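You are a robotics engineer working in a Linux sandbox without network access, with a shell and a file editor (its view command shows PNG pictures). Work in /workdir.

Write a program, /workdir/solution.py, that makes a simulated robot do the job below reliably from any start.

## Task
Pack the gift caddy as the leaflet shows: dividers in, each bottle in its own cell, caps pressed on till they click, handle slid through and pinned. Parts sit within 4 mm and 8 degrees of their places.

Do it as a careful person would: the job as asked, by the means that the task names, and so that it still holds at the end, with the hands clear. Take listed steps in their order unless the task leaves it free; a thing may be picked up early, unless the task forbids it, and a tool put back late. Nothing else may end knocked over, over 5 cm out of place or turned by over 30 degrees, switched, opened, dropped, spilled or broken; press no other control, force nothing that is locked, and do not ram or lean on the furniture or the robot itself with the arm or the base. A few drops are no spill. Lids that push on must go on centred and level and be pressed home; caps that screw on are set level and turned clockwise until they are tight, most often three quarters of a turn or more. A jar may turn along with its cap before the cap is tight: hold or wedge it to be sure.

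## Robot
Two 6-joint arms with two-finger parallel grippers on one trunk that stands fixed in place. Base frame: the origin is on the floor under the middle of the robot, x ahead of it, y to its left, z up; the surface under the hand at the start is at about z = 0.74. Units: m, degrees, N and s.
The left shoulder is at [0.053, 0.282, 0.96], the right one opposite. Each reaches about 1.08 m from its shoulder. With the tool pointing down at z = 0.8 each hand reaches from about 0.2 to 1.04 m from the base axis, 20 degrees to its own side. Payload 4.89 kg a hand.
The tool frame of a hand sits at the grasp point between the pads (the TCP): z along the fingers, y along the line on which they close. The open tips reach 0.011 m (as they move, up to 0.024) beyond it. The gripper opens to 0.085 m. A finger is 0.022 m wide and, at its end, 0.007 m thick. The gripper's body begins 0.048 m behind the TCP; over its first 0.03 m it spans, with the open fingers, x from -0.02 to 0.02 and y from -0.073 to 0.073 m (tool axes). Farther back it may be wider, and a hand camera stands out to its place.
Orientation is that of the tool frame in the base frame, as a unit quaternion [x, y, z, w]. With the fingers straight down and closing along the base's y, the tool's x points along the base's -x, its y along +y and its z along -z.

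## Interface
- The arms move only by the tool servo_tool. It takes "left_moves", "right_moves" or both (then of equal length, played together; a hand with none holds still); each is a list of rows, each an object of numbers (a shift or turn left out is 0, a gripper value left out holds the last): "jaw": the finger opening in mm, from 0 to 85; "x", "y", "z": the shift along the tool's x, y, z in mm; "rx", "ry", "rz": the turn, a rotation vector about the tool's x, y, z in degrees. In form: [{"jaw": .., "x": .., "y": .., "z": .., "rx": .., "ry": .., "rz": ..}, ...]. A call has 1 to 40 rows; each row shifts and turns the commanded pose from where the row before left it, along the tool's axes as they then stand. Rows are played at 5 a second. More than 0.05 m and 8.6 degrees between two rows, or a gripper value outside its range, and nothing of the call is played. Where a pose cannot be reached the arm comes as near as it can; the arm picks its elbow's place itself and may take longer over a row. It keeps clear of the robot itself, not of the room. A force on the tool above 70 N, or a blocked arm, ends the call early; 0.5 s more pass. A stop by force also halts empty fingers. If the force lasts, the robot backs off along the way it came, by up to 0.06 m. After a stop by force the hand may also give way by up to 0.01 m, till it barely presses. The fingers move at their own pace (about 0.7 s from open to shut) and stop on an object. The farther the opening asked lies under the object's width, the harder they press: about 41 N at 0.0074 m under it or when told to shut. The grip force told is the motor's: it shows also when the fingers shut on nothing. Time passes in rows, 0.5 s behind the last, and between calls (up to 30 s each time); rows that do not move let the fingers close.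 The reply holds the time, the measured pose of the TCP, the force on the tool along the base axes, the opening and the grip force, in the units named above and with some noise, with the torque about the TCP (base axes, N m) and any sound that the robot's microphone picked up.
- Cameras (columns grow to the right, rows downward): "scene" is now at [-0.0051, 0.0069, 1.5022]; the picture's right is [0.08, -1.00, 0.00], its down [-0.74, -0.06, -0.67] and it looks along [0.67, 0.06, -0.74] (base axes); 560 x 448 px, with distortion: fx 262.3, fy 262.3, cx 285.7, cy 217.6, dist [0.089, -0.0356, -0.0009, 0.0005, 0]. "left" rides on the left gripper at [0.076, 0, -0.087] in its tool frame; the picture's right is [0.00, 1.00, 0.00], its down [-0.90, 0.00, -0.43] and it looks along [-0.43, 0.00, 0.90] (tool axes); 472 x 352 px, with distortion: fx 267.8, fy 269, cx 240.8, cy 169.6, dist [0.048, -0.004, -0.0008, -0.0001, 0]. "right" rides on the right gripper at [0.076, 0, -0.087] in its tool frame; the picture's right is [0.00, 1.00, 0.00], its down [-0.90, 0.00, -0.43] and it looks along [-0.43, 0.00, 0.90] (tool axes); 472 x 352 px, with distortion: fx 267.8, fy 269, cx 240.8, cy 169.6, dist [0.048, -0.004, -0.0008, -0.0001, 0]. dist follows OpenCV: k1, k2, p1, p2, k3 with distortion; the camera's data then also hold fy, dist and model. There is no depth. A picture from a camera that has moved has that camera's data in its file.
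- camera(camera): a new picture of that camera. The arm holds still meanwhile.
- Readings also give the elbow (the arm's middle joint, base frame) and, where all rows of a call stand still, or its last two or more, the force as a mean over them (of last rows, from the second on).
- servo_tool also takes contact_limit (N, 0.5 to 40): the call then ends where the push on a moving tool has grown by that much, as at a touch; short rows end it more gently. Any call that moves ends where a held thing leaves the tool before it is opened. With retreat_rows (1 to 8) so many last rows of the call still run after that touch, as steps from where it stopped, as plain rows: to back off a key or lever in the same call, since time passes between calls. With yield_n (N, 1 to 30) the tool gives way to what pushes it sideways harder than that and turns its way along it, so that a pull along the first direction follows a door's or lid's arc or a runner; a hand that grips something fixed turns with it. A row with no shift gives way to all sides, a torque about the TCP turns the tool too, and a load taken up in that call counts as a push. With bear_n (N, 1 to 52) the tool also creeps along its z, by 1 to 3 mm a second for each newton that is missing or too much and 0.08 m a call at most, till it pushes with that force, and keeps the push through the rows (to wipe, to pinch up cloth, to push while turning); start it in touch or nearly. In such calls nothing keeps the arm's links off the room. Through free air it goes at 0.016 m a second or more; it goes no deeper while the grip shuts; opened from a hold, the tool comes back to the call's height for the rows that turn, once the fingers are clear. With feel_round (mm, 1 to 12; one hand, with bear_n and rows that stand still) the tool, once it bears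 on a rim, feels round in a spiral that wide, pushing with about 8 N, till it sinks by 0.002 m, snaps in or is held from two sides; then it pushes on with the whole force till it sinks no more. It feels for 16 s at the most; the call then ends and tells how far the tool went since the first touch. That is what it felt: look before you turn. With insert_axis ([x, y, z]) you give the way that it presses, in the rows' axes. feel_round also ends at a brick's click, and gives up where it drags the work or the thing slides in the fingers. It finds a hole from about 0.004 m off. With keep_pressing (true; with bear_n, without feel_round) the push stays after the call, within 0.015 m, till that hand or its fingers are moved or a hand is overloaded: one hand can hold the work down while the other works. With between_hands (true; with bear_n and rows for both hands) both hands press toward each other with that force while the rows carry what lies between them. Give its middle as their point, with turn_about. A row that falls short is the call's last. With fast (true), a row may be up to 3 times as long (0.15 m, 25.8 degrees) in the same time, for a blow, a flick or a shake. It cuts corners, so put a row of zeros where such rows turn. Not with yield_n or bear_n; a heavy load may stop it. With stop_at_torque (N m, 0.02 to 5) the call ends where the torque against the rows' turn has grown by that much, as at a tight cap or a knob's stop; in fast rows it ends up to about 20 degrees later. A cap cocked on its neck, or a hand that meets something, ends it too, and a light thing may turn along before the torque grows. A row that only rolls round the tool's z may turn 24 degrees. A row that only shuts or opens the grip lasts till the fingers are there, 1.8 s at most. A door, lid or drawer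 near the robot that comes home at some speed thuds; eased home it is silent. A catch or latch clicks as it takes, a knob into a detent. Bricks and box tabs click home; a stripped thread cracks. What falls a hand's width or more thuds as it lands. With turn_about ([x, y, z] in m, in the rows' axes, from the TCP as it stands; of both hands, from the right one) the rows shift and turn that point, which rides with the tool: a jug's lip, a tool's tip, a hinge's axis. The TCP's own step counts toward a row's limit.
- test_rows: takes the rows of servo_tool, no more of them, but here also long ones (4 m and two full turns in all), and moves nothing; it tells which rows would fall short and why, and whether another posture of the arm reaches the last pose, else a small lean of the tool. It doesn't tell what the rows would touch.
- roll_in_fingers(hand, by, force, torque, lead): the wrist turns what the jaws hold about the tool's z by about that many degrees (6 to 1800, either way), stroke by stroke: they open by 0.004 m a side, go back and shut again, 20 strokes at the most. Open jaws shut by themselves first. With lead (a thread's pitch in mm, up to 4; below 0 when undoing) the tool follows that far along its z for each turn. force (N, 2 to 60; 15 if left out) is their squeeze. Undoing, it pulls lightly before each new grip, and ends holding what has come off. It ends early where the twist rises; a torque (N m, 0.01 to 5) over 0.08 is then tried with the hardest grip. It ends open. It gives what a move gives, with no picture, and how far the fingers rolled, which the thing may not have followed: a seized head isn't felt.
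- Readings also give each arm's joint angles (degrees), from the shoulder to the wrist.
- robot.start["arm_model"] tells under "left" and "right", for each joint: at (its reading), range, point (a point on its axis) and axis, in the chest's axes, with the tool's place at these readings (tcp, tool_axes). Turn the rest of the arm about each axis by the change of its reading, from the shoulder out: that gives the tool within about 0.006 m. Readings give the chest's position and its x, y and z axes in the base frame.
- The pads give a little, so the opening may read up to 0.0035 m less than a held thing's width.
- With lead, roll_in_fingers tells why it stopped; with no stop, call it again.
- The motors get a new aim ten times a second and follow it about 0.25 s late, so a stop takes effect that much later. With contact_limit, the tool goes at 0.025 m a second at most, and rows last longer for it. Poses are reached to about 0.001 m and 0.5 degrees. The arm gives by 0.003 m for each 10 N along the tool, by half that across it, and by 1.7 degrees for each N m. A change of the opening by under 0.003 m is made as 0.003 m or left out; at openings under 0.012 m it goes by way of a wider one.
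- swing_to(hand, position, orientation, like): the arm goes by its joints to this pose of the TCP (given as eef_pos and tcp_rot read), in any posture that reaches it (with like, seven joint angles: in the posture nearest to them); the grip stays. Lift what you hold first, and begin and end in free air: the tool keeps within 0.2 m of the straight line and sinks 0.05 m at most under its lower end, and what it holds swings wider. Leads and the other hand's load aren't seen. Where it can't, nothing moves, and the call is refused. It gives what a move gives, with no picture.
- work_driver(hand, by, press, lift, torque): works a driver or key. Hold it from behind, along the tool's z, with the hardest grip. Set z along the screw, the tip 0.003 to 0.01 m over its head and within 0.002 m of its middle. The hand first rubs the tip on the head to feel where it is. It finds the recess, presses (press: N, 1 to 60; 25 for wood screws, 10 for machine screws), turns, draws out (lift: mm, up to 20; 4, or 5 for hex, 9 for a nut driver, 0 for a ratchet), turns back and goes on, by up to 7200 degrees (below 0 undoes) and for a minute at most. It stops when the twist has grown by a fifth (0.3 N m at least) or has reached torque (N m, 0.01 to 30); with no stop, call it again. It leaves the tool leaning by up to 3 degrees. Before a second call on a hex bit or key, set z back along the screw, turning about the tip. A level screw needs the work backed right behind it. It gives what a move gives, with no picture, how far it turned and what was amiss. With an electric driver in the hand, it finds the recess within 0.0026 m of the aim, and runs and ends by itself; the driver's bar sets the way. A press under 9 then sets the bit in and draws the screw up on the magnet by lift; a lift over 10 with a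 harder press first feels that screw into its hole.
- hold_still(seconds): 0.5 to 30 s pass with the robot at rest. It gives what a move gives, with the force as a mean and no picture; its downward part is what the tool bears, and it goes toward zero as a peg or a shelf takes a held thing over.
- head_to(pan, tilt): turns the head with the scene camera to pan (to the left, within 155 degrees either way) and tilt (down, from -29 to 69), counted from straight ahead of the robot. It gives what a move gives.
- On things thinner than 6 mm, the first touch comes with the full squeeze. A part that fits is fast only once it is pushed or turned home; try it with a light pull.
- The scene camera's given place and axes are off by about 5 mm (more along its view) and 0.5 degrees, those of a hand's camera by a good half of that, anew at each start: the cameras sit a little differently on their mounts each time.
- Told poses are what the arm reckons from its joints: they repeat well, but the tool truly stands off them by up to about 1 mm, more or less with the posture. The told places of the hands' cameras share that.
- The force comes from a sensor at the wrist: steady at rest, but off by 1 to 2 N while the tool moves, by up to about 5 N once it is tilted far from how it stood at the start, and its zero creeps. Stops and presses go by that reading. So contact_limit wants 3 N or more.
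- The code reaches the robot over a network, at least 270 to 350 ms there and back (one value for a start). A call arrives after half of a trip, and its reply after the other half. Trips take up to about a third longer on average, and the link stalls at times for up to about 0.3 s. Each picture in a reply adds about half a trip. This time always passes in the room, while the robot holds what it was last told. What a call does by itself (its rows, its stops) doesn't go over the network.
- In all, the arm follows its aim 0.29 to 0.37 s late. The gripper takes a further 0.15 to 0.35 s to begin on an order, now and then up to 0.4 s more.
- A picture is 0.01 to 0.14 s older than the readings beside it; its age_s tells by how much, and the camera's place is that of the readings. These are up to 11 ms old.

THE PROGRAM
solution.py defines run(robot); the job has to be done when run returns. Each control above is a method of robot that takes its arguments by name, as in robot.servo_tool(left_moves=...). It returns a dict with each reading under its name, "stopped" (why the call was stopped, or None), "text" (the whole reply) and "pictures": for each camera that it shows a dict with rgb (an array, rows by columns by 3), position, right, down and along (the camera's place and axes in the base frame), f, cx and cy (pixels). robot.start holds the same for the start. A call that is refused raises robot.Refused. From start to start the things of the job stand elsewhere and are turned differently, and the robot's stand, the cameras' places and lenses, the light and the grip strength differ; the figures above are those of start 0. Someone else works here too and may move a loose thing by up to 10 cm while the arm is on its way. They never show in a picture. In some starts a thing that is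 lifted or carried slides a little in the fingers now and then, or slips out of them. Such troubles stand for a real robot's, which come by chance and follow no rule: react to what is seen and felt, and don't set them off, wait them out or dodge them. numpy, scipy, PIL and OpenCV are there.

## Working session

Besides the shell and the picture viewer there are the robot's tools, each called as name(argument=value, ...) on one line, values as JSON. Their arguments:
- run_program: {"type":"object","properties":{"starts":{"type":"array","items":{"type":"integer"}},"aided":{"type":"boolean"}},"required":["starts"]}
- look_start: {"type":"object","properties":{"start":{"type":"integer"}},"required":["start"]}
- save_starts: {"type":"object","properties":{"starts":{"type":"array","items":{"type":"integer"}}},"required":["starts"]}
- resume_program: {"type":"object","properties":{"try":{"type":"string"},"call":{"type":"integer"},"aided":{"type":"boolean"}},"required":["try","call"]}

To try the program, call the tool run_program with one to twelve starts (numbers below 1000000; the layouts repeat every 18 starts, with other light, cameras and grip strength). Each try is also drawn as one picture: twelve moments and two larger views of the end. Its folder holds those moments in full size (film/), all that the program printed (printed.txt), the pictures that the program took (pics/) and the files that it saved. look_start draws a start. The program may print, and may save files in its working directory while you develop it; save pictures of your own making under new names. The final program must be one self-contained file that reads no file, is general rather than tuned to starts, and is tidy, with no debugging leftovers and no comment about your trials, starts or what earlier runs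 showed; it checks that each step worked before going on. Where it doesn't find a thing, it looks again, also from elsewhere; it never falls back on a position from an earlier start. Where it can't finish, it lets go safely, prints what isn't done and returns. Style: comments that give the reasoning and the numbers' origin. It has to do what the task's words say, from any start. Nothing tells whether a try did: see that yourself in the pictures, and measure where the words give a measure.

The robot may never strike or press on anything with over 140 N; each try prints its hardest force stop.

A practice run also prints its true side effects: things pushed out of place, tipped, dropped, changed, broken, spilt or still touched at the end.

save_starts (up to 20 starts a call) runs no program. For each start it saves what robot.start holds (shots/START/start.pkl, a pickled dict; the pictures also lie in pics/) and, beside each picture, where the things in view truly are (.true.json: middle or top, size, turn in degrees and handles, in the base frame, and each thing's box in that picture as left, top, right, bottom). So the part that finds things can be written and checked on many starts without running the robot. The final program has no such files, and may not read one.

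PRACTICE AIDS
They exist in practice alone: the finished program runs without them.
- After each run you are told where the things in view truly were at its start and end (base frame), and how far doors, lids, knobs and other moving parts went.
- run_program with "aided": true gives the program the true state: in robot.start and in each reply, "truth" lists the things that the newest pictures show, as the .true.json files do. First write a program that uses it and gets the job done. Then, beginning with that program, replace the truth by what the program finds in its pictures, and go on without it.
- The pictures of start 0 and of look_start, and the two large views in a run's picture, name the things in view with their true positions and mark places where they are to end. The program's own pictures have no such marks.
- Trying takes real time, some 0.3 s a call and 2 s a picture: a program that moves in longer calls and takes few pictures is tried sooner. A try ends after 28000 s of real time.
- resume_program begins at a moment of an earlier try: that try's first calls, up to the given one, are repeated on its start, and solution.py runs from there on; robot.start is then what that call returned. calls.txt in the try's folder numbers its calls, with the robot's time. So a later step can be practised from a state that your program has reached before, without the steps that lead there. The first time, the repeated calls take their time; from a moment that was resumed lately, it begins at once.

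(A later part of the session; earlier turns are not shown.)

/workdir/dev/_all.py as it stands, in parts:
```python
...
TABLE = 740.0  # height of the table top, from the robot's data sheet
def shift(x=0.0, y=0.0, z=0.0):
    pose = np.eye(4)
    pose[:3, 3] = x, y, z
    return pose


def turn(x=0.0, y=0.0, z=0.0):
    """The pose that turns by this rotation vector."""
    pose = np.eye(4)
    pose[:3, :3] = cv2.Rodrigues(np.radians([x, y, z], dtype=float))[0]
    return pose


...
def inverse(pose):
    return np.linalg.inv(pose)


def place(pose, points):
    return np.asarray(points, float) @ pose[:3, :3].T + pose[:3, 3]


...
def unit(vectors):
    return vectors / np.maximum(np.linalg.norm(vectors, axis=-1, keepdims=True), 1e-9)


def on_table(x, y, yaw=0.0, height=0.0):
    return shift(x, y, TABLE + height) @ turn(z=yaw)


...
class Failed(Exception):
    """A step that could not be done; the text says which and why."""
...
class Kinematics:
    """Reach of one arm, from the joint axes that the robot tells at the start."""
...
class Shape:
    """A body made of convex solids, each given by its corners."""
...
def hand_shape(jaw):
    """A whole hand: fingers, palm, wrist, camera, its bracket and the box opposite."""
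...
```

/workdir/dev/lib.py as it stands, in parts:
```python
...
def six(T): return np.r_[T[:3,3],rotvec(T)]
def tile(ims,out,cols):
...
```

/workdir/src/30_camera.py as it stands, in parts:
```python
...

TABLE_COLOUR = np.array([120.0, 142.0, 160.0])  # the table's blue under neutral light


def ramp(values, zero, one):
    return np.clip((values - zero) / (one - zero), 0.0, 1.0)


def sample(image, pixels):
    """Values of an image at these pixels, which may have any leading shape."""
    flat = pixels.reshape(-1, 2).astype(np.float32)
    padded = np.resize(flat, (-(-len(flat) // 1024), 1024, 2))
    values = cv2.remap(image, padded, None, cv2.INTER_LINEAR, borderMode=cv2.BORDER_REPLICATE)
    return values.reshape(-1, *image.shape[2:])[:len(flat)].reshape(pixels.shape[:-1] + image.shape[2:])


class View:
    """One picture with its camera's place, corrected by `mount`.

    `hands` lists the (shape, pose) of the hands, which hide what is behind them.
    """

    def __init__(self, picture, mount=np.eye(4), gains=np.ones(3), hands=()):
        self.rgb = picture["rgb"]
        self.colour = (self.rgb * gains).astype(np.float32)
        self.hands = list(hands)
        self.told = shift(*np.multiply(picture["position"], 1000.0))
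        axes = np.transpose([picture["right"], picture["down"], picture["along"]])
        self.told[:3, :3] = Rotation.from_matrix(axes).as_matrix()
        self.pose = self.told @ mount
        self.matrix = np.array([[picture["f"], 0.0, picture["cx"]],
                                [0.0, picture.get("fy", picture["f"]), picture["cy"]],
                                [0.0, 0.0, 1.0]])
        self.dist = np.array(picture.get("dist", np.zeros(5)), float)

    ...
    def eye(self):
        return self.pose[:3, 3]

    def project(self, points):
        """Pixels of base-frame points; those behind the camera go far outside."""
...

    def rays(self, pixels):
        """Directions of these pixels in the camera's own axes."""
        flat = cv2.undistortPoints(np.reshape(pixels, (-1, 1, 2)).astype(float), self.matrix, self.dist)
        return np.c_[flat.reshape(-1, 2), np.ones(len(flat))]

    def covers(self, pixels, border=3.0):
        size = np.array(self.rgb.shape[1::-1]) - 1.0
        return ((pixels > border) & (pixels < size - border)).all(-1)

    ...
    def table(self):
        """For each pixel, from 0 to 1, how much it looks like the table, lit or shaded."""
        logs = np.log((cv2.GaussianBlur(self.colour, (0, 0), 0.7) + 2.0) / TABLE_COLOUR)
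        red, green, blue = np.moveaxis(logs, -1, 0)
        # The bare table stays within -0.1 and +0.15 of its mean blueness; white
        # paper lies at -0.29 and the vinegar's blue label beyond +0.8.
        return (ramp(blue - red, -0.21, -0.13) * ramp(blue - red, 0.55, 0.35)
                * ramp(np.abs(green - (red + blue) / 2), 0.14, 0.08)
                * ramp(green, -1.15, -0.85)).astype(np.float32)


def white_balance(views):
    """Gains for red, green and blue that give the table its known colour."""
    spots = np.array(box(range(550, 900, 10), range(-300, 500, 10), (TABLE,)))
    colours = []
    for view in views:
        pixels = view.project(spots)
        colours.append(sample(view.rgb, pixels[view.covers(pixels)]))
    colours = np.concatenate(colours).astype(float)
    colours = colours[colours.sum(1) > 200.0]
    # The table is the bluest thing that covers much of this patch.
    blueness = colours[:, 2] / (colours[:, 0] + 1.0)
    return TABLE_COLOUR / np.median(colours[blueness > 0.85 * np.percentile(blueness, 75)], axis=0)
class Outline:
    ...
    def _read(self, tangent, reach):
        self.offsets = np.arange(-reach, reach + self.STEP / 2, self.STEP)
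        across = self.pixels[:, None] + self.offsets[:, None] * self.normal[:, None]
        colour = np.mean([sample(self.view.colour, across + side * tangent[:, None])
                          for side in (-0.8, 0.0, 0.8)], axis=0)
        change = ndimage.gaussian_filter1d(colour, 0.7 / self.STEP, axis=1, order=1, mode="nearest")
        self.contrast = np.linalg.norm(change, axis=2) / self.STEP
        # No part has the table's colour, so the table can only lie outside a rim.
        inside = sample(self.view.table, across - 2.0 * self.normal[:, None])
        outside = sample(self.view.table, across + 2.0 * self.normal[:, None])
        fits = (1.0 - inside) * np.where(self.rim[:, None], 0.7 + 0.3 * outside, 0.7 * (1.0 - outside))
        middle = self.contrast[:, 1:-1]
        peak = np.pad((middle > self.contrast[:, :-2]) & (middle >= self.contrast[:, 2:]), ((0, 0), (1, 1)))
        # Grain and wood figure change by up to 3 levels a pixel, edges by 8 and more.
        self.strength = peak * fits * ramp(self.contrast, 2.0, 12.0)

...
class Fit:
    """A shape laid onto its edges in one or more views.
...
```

```bash
cd /workdir; python3 - <<'E'
import re
p='src/30_camera.py'; s=open(p).read()
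old=s[s.index("        colour = np.mean([sample(self.view.colour"):s.index("        # No part has the table's colour")]
new='''        # The lens blurs light, not pixel values: in light an edge is steepest
        # at its true place, however soft the picture is.
        light = np.mean([sample(self.view.light, across + side * tangent[:, None])
                         for side in (-0.8, 0.0, 0.8)], axis=0)
        change = ndimage.gaussian_filter1d(light, 0.7 / self.STEP, axis=1, order=1, mode="nearest")
        self.contrast = np.linalg.norm(change, axis=2) / self.STEP
        levels = 255.0 * self.contrast / (GAMMA * (light.mean(2) + 0.003) ** (1.0 - 1.0 / GAMMA))
'''
s=s.replace(old,new).replace("ramp(self.contrast, 2.0, 12.0)","ramp(levels, 2.0, 12.0)")
s=s.replace("# the table's blue under neutral light\n","# the table's blue under neutral light\nGAMMA = 2.2\n")
old=s[s.index("class View:"):s.index("        self.matrix = np.array")]
new='''def told_pose(picture):
    pose = shift(*np.multiply(picture["position"], 1000.0))
    axes = np.transpose([picture["right"], picture["down"], picture["along"]])
    pose[:3, :3] = Rotation.from_matrix(axes).as_matrix()
    return pose


class View:
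    """One picture, taken from `pose`.  `hands` lists the (shape, pose) of the hands."""

    def __init__(self, picture, pose, gains=(1.0, 1.0, 1.0), hands=()):
        self.rgb = picture["rgb"]
        self.colour = (self.rgb * np.array(gains)).astype(np.float32)
        self.light = (self.colour / 255.0) ** GAMMA
        self.pose = pose
        self.hands = list(hands)
'''
s=s.replace(old,new)
old=s[s.index("    def rays(self"):s.index("    def covers")]
s=s.replace(old,"")
s=s.replace('''                * ramp(green, -1.15, -0.85)).astype(np.float32)
''','''                * ramp(green, -1.15, -0.85)).astype(np.float32)

    @functools.cached_property
    def clear(self):
        """1 for each pixel that no hand covers, else 0."""
        mask = np.ones(self.rgb.shape[:2], np.float32)
        for shape, pose in self.hands:
            for corners in shape.solids:
                pixels = self.project(place(pose, corners))
                pixels = pixels[np.abs(pixels).max(1) < 2e3]
                if len(pixels) > 2 and self.covers(pixels, -60.0).any():
                    cv2.fillConvexPoly(mask, cv2.convexHull(np.rint(pixels).astype(np.int32)), 0.0)
        return cv2.erode(mask, np.ones((5, 5)))
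''')
s+='''
def find_mount(pictures, told):
    """Where a hand camera truly sits in its tool frame, from pictures with the jaws open.

    The told place is some millimetres off.  The fingers are the one thing that
    stands still in these pictures, so their mean shows them on a smooth ground.
    """
    edges = []
    for side in (-1, 1):
        for a, b in (((-10.75, 42.55, -23), (-10.75, 42.55, 5)),    # the rubber's far edge
                     ((-7, 42.55, 11), (6.5, 42.55, 11)),           # its tip
                     ((11, 44.3, -25), (11, 44.3, 5)),              # between rubber and grey plate
                     ((11, 49.3, -25), (11, 49.3, -4)),             # the plate's back
                     ((11, 44.8, -26.2), (11, 48.6, -26.2))):       # and its root
            a, b = np.multiply((a, b), (1, side, 1))
            edges += [(point, unit(b - a), (0.6, 0, -0.8), (-0.6, 0, 0.8))
                      for point in np.linspace(a, b, int(np.linalg.norm(b - a)) + 2)]
    marks = Shape()
    marks.edges = np.array(edges)
    view = View(dict(pictures[0], rgb=np.mean([picture["rgb"] for picture in pictures], axis=0)), told)
    view.table = np.zeros(view.rgb.shape[:2], np.float32)
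    fit = Fit(marks, np.eye(4), [view], (10, 10, 10, 1.5, 1.5, 1.5))
    if fit.share < 0.8:
        raise Failed("a hand camera does not see its own fingers")
    return inverse(fit.pose) @ told

'''
open(p,'w').write(s)
E
cat > src/40_survey.py <<'E'

# ---------------------------------------------------------------------------
# Finding the things on the table
# ---------------------------------------------------------------------------

class Survey:
    """What stands on the table, carved out of several views.

    A spot is empty if the bare table is seen through it from somewhere.  What no
    view carves away is solid, or was not seen.
    """

    CELL = 3.0
    CORNER = np.array([330.0, -540.0])  # the mapped patch covers what the hands can reach
    SIZE = (280, 430)
    LEVELS = (3.0, 9.0, 45.0, 110.0, 160.0)

    def __init__(self, views):
        self.views = views
        self.spots = self.CORNER + self.CELL * np.moveaxis(np.indices(self.SIZE), 0, -1)
        self.solid = {}
        for level in self.LEVELS:
            points = np.dstack([self.spots, np.full(self.SIZE, TABLE + level)])
            empty = np.zeros(self.SIZE, np.float32)
            for view in views:
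                pixels = view.project(points)
                # Eroded, so that a blue glint on a bottle does not bore through it.
                bare = cv2.erode(view.table * view.clear, np.ones((2, 2)))
                empty += sample(bare, pixels + 0.5) * view.covers(pixels)
            self.solid[level] = ramp(empty, min(1.6, 0.4 * len(views)), 0.3).astype(np.float32)

    def cells(self, points):
        index = np.rint((np.asarray(points)[..., :2] - self.CORNER) / self.CELL).astype(int)
        return tuple(np.moveaxis(np.clip(index, 0, np.array(self.SIZE) - 1), -1, 0))

    def candidates(self, shape, rest, yaws, count, taken=()):
        """The likeliest poses of a shape lying as `rest`: solid inside, empty round it."""
        corners = place(rest, np.concatenate(shape.solids))
        half = int(np.hypot(*corners[:, :2].T).max() / self.CELL) + 6
        patch = self.CELL * (np.moveaxis(np.indices((2 * half + 1,) * 2), 0, -1) - half)
        masks = []
        for level in self.LEVELS:
            points = np.dstack([patch, np.full(patch.shape[:2], level)]).reshape(-1, 3)
            distance = shape.distance(place(inverse(rest), points)).reshape(patch.shape[:2])
            inside = ndimage.binary_fill_holes(distance < 0.0)
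            if inside.any():
                masks.append((level, inside, ~inside & (distance > 3.0) & (distance < 12.0)))
        best, best_yaw = np.full(self.SIZE, -1.0), np.zeros(self.SIZE)
        for yaw in yaws:
            spin = cv2.getRotationMatrix2D((half, half), yaw, 1.0)
            score = 0.0
            for level, inside, ring in masks:
                kernel = (inside / inside.sum() - ring / ring.sum()).astype(np.float32)
                score += cv2.filter2D(self.solid[level], -1, cv2.warpAffine(kernel, spin, kernel.shape))
            best_yaw[score / len(masks) > best] = yaw
            best = np.maximum(best, score / len(masks))
        for other, pose in taken:
            near = np.linalg.norm(self.spots - pose[:2, 3], axis=-1) < 130.0
            points = np.c_[self.spots[near], np.full(near.sum(), TABLE + 4.0)]
            best[near] = np.where(other.distance(place(inverse(pose), points)) < 3.0, -1.0, best[near])
        peaks = np.argwhere((best == ndimage.maximum_filter(best, 7)) & (best > 0.25))
        peaks = sorted(map(tuple, peaks), key=lambda cell: -best[cell])[:count]
        return [(best[cell], on_table(*self.spots[cell], best_yaw[cell]) @ rest) for cell in peaks]

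E
cat > dev/sv1.py <<'E'
from lib import *
def load(path):
    log=pickle.load(open(path+'/log.pkl','rb')); st=log[0][2]; out=[]; cal={}
    for h in ('left','right'):
        told=inverse(Kinematics(st,h).tool)@told_pose(st['pictures'][h])
        L=[r['pictures'][h] for t,c,r in log if c==h and t in('start','survey')]
        m=find_mount(L,told); g=white_balance([View(p,told_pose(p)) for p in L]); cal[h]=told,m,g
    for t,h,r in log:
        if h=='scene': continue
        told,m,g=cal[h]; p=r['pictures'][h]; T=told_pose(p)@inverse(told)
        out.append((t,h,View(p,T@m,g,[(hand_shape(85),T)]),r))
    return out,cal,st
def truth_pose(t):
    c=np.multiply(t['centre'],1000); n=t['name']
    if n in('caddy handle',): return shift(*c)@turn(z=t['yaw'])
    if n=='handle pin': return shift(*c)@turn(z=t['yaw']+90)
    return shift(c[0],c[1],t['foot_top_z'][0]*1000)@turn(z=t['yaw'])
if __name__=='__main__':
    ims=[]
    for s in (0,1,3,5,7,11):
        t0=time.time(); L,cal,st=load(f'runs/006_start{s}'); t1=time.time()
        S=Survey([v for t,h,v,r in L if t in('start','survey')]); t2=time.time()
        print(s,[six(cal[h][0]) for h in cal],round(t1-t0,1),round(t2-t1,1))
        ims.append(cv2.resize((np.dstack([S.solid[9],S.solid[45],S.solid[110]])[::-1,::-1]*255).astype(np.uint8),None,fx=1.4,fy=1.4))
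    tile(ims,'pics/a.png',3)
E
python3 dev/sv1.py
```

```text
0 [array([ 77.07,  -0.6 , -88.02, -19.99, -19.95,  88.38]), array([ 76.07,  -0.03, -86.23, -20.  , -19.94,  88.38])] 0.5 1.1
1 [array([ 76.94,  -0.57, -88.15, -19.98, -19.93,  88.41]), array([ 76.  ,  -0.06, -86.09, -19.99, -19.96,  88.41])] 0.4 0.9
3 [array([ 76.93,  -0.53, -87.91, -19.98, -19.93,  88.37]), array([ 75.61,   0.55, -86.1 , -19.98, -19.95,  88.39])] 0.3 0.9
5 [array([ 76.96,  -0.24, -88.1 , -19.96, -20.05,  88.27]), array([ 75.76,   0.53, -86.28, -19.98, -20.05,  88.29])] 0.4 0.9
7 [array([ 77.22,  -0.79, -87.98, -20.04, -20.  ,  88.41]), array([ 75.93,  -0.06, -86.38, -20.08, -20.02,  88.41])] 0.4 0.9
11 [array([ 77.09,  -0.25, -88.02, -20.05, -20.01,  88.37]), array([ 76.16,   0.35, -86.31, -20.07, -20.02,  88.37])] 0.4 1.1
```

View /workdir/pics/a.png

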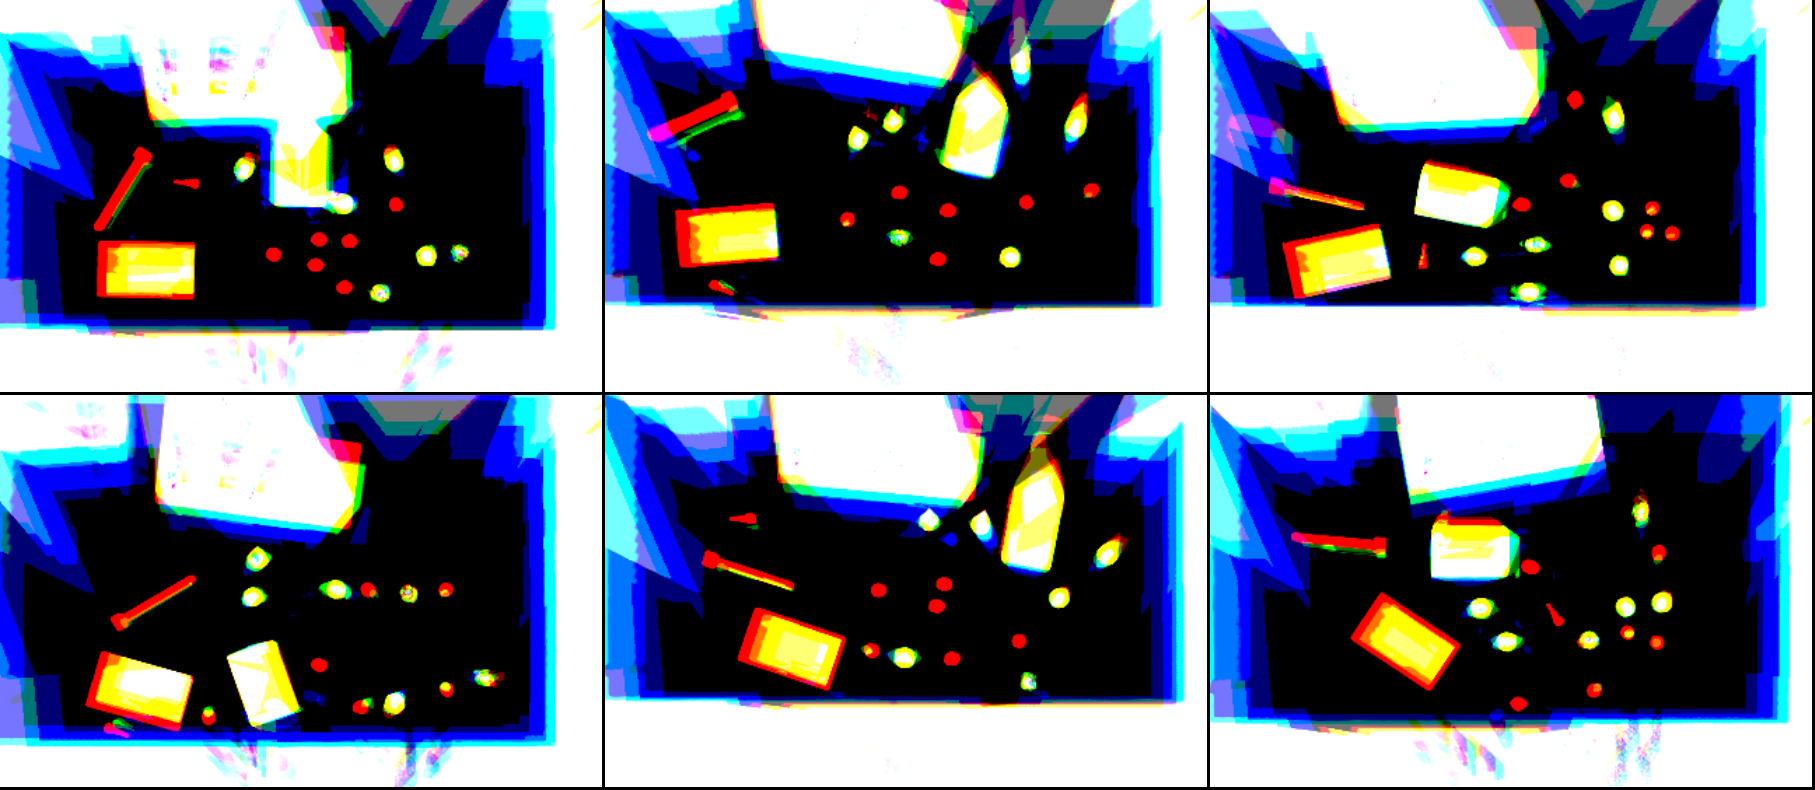

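```bash
cd /workdir && ls -la . src dev runs && cat src/10_geometry.py src/20_arm.py
```

```text
.:
total 52
drwxr-xr-x  8 agent agent 4096 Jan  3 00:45 .
drwxr-xr-x 22 root  root  4096 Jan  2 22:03 ..
drwxr-xr-x  2 agent agent 4096 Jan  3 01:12 dev
drwxr-xr-x  2 agent agent 4096 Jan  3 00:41 pics
drwxr-xr-x 12 agent agent 4096 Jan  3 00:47 runs
drwxr-xr-x 20 agent agent 4096 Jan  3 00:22 shots
-rw-r--r--  1 agent agent 9810 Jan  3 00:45 solution.py
drwxr-xr-x  2 agent agent 4096 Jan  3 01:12 src
drwxr-xr-x  3 agent agent 4096 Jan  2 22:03 start0
-rw-r--r--  1 agent agent 1023 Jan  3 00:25 summary.py

dev:
total 128
drwxr-xr-x 2 agent agent  4096 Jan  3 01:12 .
drwxr-xr-x 8 agent agent  4096 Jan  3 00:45 ..
-rw-r--r-- 1 agent agent 30228 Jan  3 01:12 _all.py
-rw-r--r-- 1 agent agent  3098 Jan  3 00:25 base.py
-rw-r--r-- 1 agent agent  4828 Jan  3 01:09 cal.pkl
-rw-r--r-- 1 agent agent   293 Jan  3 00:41 cal005.pkl
-rw-r--r-- 1 agent agent  4069 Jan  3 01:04 cal006.pkl
-rw-r--r-- 1 agent agent  2572 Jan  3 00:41 cal1.py
-rw-r--r-- 1 agent agent  1225 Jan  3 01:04 cal2.py
-rw-r--r-- 1 agent agent  1006 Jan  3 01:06 col1.py
-rw-r--r-- 1 agent agent  3777 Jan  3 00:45 collect.py
-rw-r--r-- 1 agent agent  1105 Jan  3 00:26 ex1.py
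-rw-r--r-- 1 agent agent  2582 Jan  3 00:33 ex2.py
-rw-r--r-- 1 agent agent  1579 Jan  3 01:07 lib.py
-rw-r--r-- 1 agent agent   460 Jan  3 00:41 m1.py
-rw-r--r-- 1 agent agent   630 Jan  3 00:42 m2.py
-rw-r--r-- 1 agent agent   580 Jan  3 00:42 m3.py
-rw-r--r-- 1 agent agent   716 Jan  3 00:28 mont.py
-rw-r--r-- 1 agent agent   653 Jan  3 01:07 pad1.py
-rw-r--r-- 1 agent agent  3947 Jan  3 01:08 pad2.py
-rw-r--r-- 1 agent agent  5015 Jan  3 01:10 pad3.py
-rw-r--r-- 1 agent agent  1373 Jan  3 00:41 rect.py
-rw-r--r-- 1 agent agent  1332 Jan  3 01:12 sv1.py

runs:
total 48
drwxr-xr-x 12 agent agent 4096 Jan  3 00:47 .
drwxr-xr-x  8 agent agent 4096 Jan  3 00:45 ..
drwxr-xr-x  3 agent agent 4096 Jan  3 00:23 002_start1
drwxr-xr-x  4 agent agent 4096 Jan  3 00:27 003_start2
drwxr-xr-x  4 agent agent 4096 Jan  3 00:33 004_start2
drwxr-xr-x  4 agent agent 4096 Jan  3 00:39 005_start2
drwxr-xr-x  4 agent agent 4096 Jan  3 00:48 006_start0
drwxr-xr-x  4 agent agent 4096 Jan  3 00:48 006_start1
drwxr-xr-x  4 agent agent 4096 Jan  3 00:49 006_start11
drwxr-xr-x  4 agent agent 4096 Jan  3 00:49 006_start3
drwxr-xr-x  4 agent agent 4096 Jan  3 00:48 006_start5
drwxr-xr-x  4 agent agent 4096 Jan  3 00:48 006_start7

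src:
total 44
drwxr-xr-x 2 agent agent  4096 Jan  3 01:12 .
drwxr-xr-x 8 agent agent  4096 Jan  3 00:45 ..
-rw-r--r-- 1 agent agent  2207 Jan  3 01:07 10_geometry.py
-rw-r--r-- 1 agent agent  3880 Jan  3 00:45 20_arm.py
-rw-r--r-- 1 agent agent  7442 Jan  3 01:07 25_shapes.py
-rw-r--r-- 1 agent agent 13274 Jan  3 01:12 30_camera.py
-rw-r--r-- 1 agent agent  3425 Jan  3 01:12 40_survey.py
import functools
import itertools
import math

import cv2
import numpy as np
from scipy import ndimage
from scipy.optimize import least_squares, linear_sum_assignment
from scipy.spatial import ConvexHull
from scipy.spatial.transform import Rotation

# ---------------------------------------------------------------------------
# Frames.  Lengths are in mm and angles in degrees throughout; a pose is a
# 4 x 4 matrix.
# ---------------------------------------------------------------------------

TABLE = 740.0  # height of the table top, from the robot's data sheet


def shift(x=0.0, y=0.0, z=0.0):
    pose = np.eye(4)
    pose[:3, 3] = x, y, z
    return pose


def turn(x=0.0, y=0.0, z=0.0):
    """The pose that turns by this rotation vector."""
    pose = np.eye(4)
    pose[:3, :3] = cv2.Rodrigues(np.radians([x, y, z], dtype=float))[0]
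    return pose


def nudge(six):
    """The pose of a shift (first three numbers) and a turn (last three)."""
    return shift(*six[:3]) @ turn(*six[3:])


def inverse(pose):
    return np.linalg.inv(pose)


def place(pose, points):
    return np.asarray(points, float) @ pose[:3, :3].T + pose[:3, 3]


def rotvec(pose):
    return Rotation.from_matrix(pose[:3, :3]).as_rotvec(degrees=True)


def gap(a, b):
    """How far two poses lie apart: (distance, angle)."""
    step = inverse(a) @ b
    return np.linalg.norm(step[:3, 3]), np.linalg.norm(rotvec(step))


def heading(pose):
    return math.degrees(math.atan2(pose[1, 0], pose[0, 0]))


def wrap(angle):
    return (angle + 180.0) % 360.0 - 180.0


def unit(vectors):
    return vectors / np.maximum(np.linalg.norm(vectors, axis=-1, keepdims=True), 1e-9)


def on_table(x, y, yaw=0.0, height=0.0):
    return shift(x, y, TABLE + height) @ turn(z=yaw)


def raised(pose, height):
    return shift(z=height) @ pose


def pointing_down(yaw=0.0, lean=0.0):
    """Tool attitude: fingers down, the camera on the side opposite to `yaw`.

    A positive lean swings the hand about its closing line so that the camera
    rises and comes over the fingertips.
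    """
    return turn(z=yaw) @ turn(y=180.0 + lean)


class Failed(Exception):
    """A step that could not be done; the text says which and why."""


# ---------------------------------------------------------------------------
# The arms
# ---------------------------------------------------------------------------

class Kinematics:
    """Reach of one arm, from the joint axes that the robot tells at the start."""

    def __init__(self, start, name):
        model = start["arm_model"][name]
        chest = shift(*np.multiply(start["chest position"], 1000.0))
        chest[:3, :3] = np.transpose(start["chest axes"])
        # One of the seven listed joints is a placeholder without an axis.
        self.used = [i for i, axis in enumerate(model["axis"]) if any(axis)]
        self.zero = np.array(model["at"])[self.used]
        self.axes = unit(np.array(model["axis"])[self.used]) @ chest[:3, :3].T
        self.points = place(chest, np.array(model["point"])[self.used] * 1000.0)
        tool = shift(*np.multiply(model["tcp"], 1000.0))
        tool[:3, :3] = Rotation.from_matrix(np.transpose(model["tool_axes"])).as_matrix()
        self.tool = chest @ tool
        self.low, self.high = np.array(model["range"])[self.used].T
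        # Stay clear of the stretched elbow and of the straight wrist, where a
        # small move of the tool needs a large one of the joints.
        self.low[2] = 8.0
        self.low[4], self.high[4] = 15.0, 165.0

    def forward(self, joints):
        pose, axes, points = np.eye(4), [], []
        for axis, point, angle in zip(self.axes, self.points, joints - self.zero):
            axes.append(pose[:3, :3] @ axis)
            points.append(place(pose, point))
            step = turn(*(axis * angle))
            step[:3, 3] = point - step[:3, :3] @ point
            pose = pose @ step
        return pose @ self.tool, np.array(axes), np.array(points)

    def solve(self, goal, joints):
        """Joint angles near `joints` that put the tool at `goal`, or None."""
        joints = np.array(joints, float)
        for _ in range(30):
            pose, axes, points = self.forward(joints)
            # A turn counts as the way that it moves a point 200 mm off.
            spin = cv2.Rodrigues(goal[:3, :3] @ pose[:3, :3].T)[0].ravel()
            error = np.r_[goal[:3, 3] - pose[:3, 3], 200.0 * spin]
            if np.linalg.norm(error) < 0.5:
                return joints
            jacobian = np.r_[np.cross(axes, pose[:3, 3] - points).T, 200.0 * axes.T]
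            step = np.linalg.solve(jacobian.T @ jacobian + 25.0 * np.eye(6), jacobian.T @ error)
            joints += np.degrees(step) * min(1.0, 0.5 / np.abs(step).max())
            joints[2] = max(joints[2], 2.0)
        return None

    def margin(self, joints):
        """Degrees to the nearest joint limit."""
        return min((joints - self.low).min(), (self.high - joints).min())

    def ease(self, goal):
        """Degrees to the nearest joint limit with the tool at `goal` (< 0: out of reach)."""
        rest = self.forward(self.zero)[0]
        joints = self.solve(goal @ turn(z=-swing_and_roll(rest, goal)[1]), self.zero)
        if joints is None:
            return -90.0
        sense = np.sign(self.axes[5] @ rest[:3, 2])
        joints[5] = wrap(joints[5] + sense * swing_and_roll(rest, goal)[1])
        return self.margin(joints)


def swing_and_roll(a, b):
    """Split the turn from a to b: a swing of the z axis, and a roll about it."""
    cross = np.cross(a[:3, 2], b[:3, 2])
    swing = unit(cross) * math.degrees(math.atan2(np.linalg.norm(cross), a[:3, 2] @ b[:3, 2]))
    return swing, heading(inverse(turn(*swing) @ a) @ b)


def rows_through(start, poses):
    """Rows of servo_tool that lead from `start` through these poses."""
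    rows = []
    for pose in poses:
        step = inverse(start) @ pose
        values = np.r_[step[:3, 3], rotvec(step)]
        rows.append(dict(zip(("x", "y", "z", "rx", "ry", "rz"), map(float, values))))
        start = pose
    return rows
```

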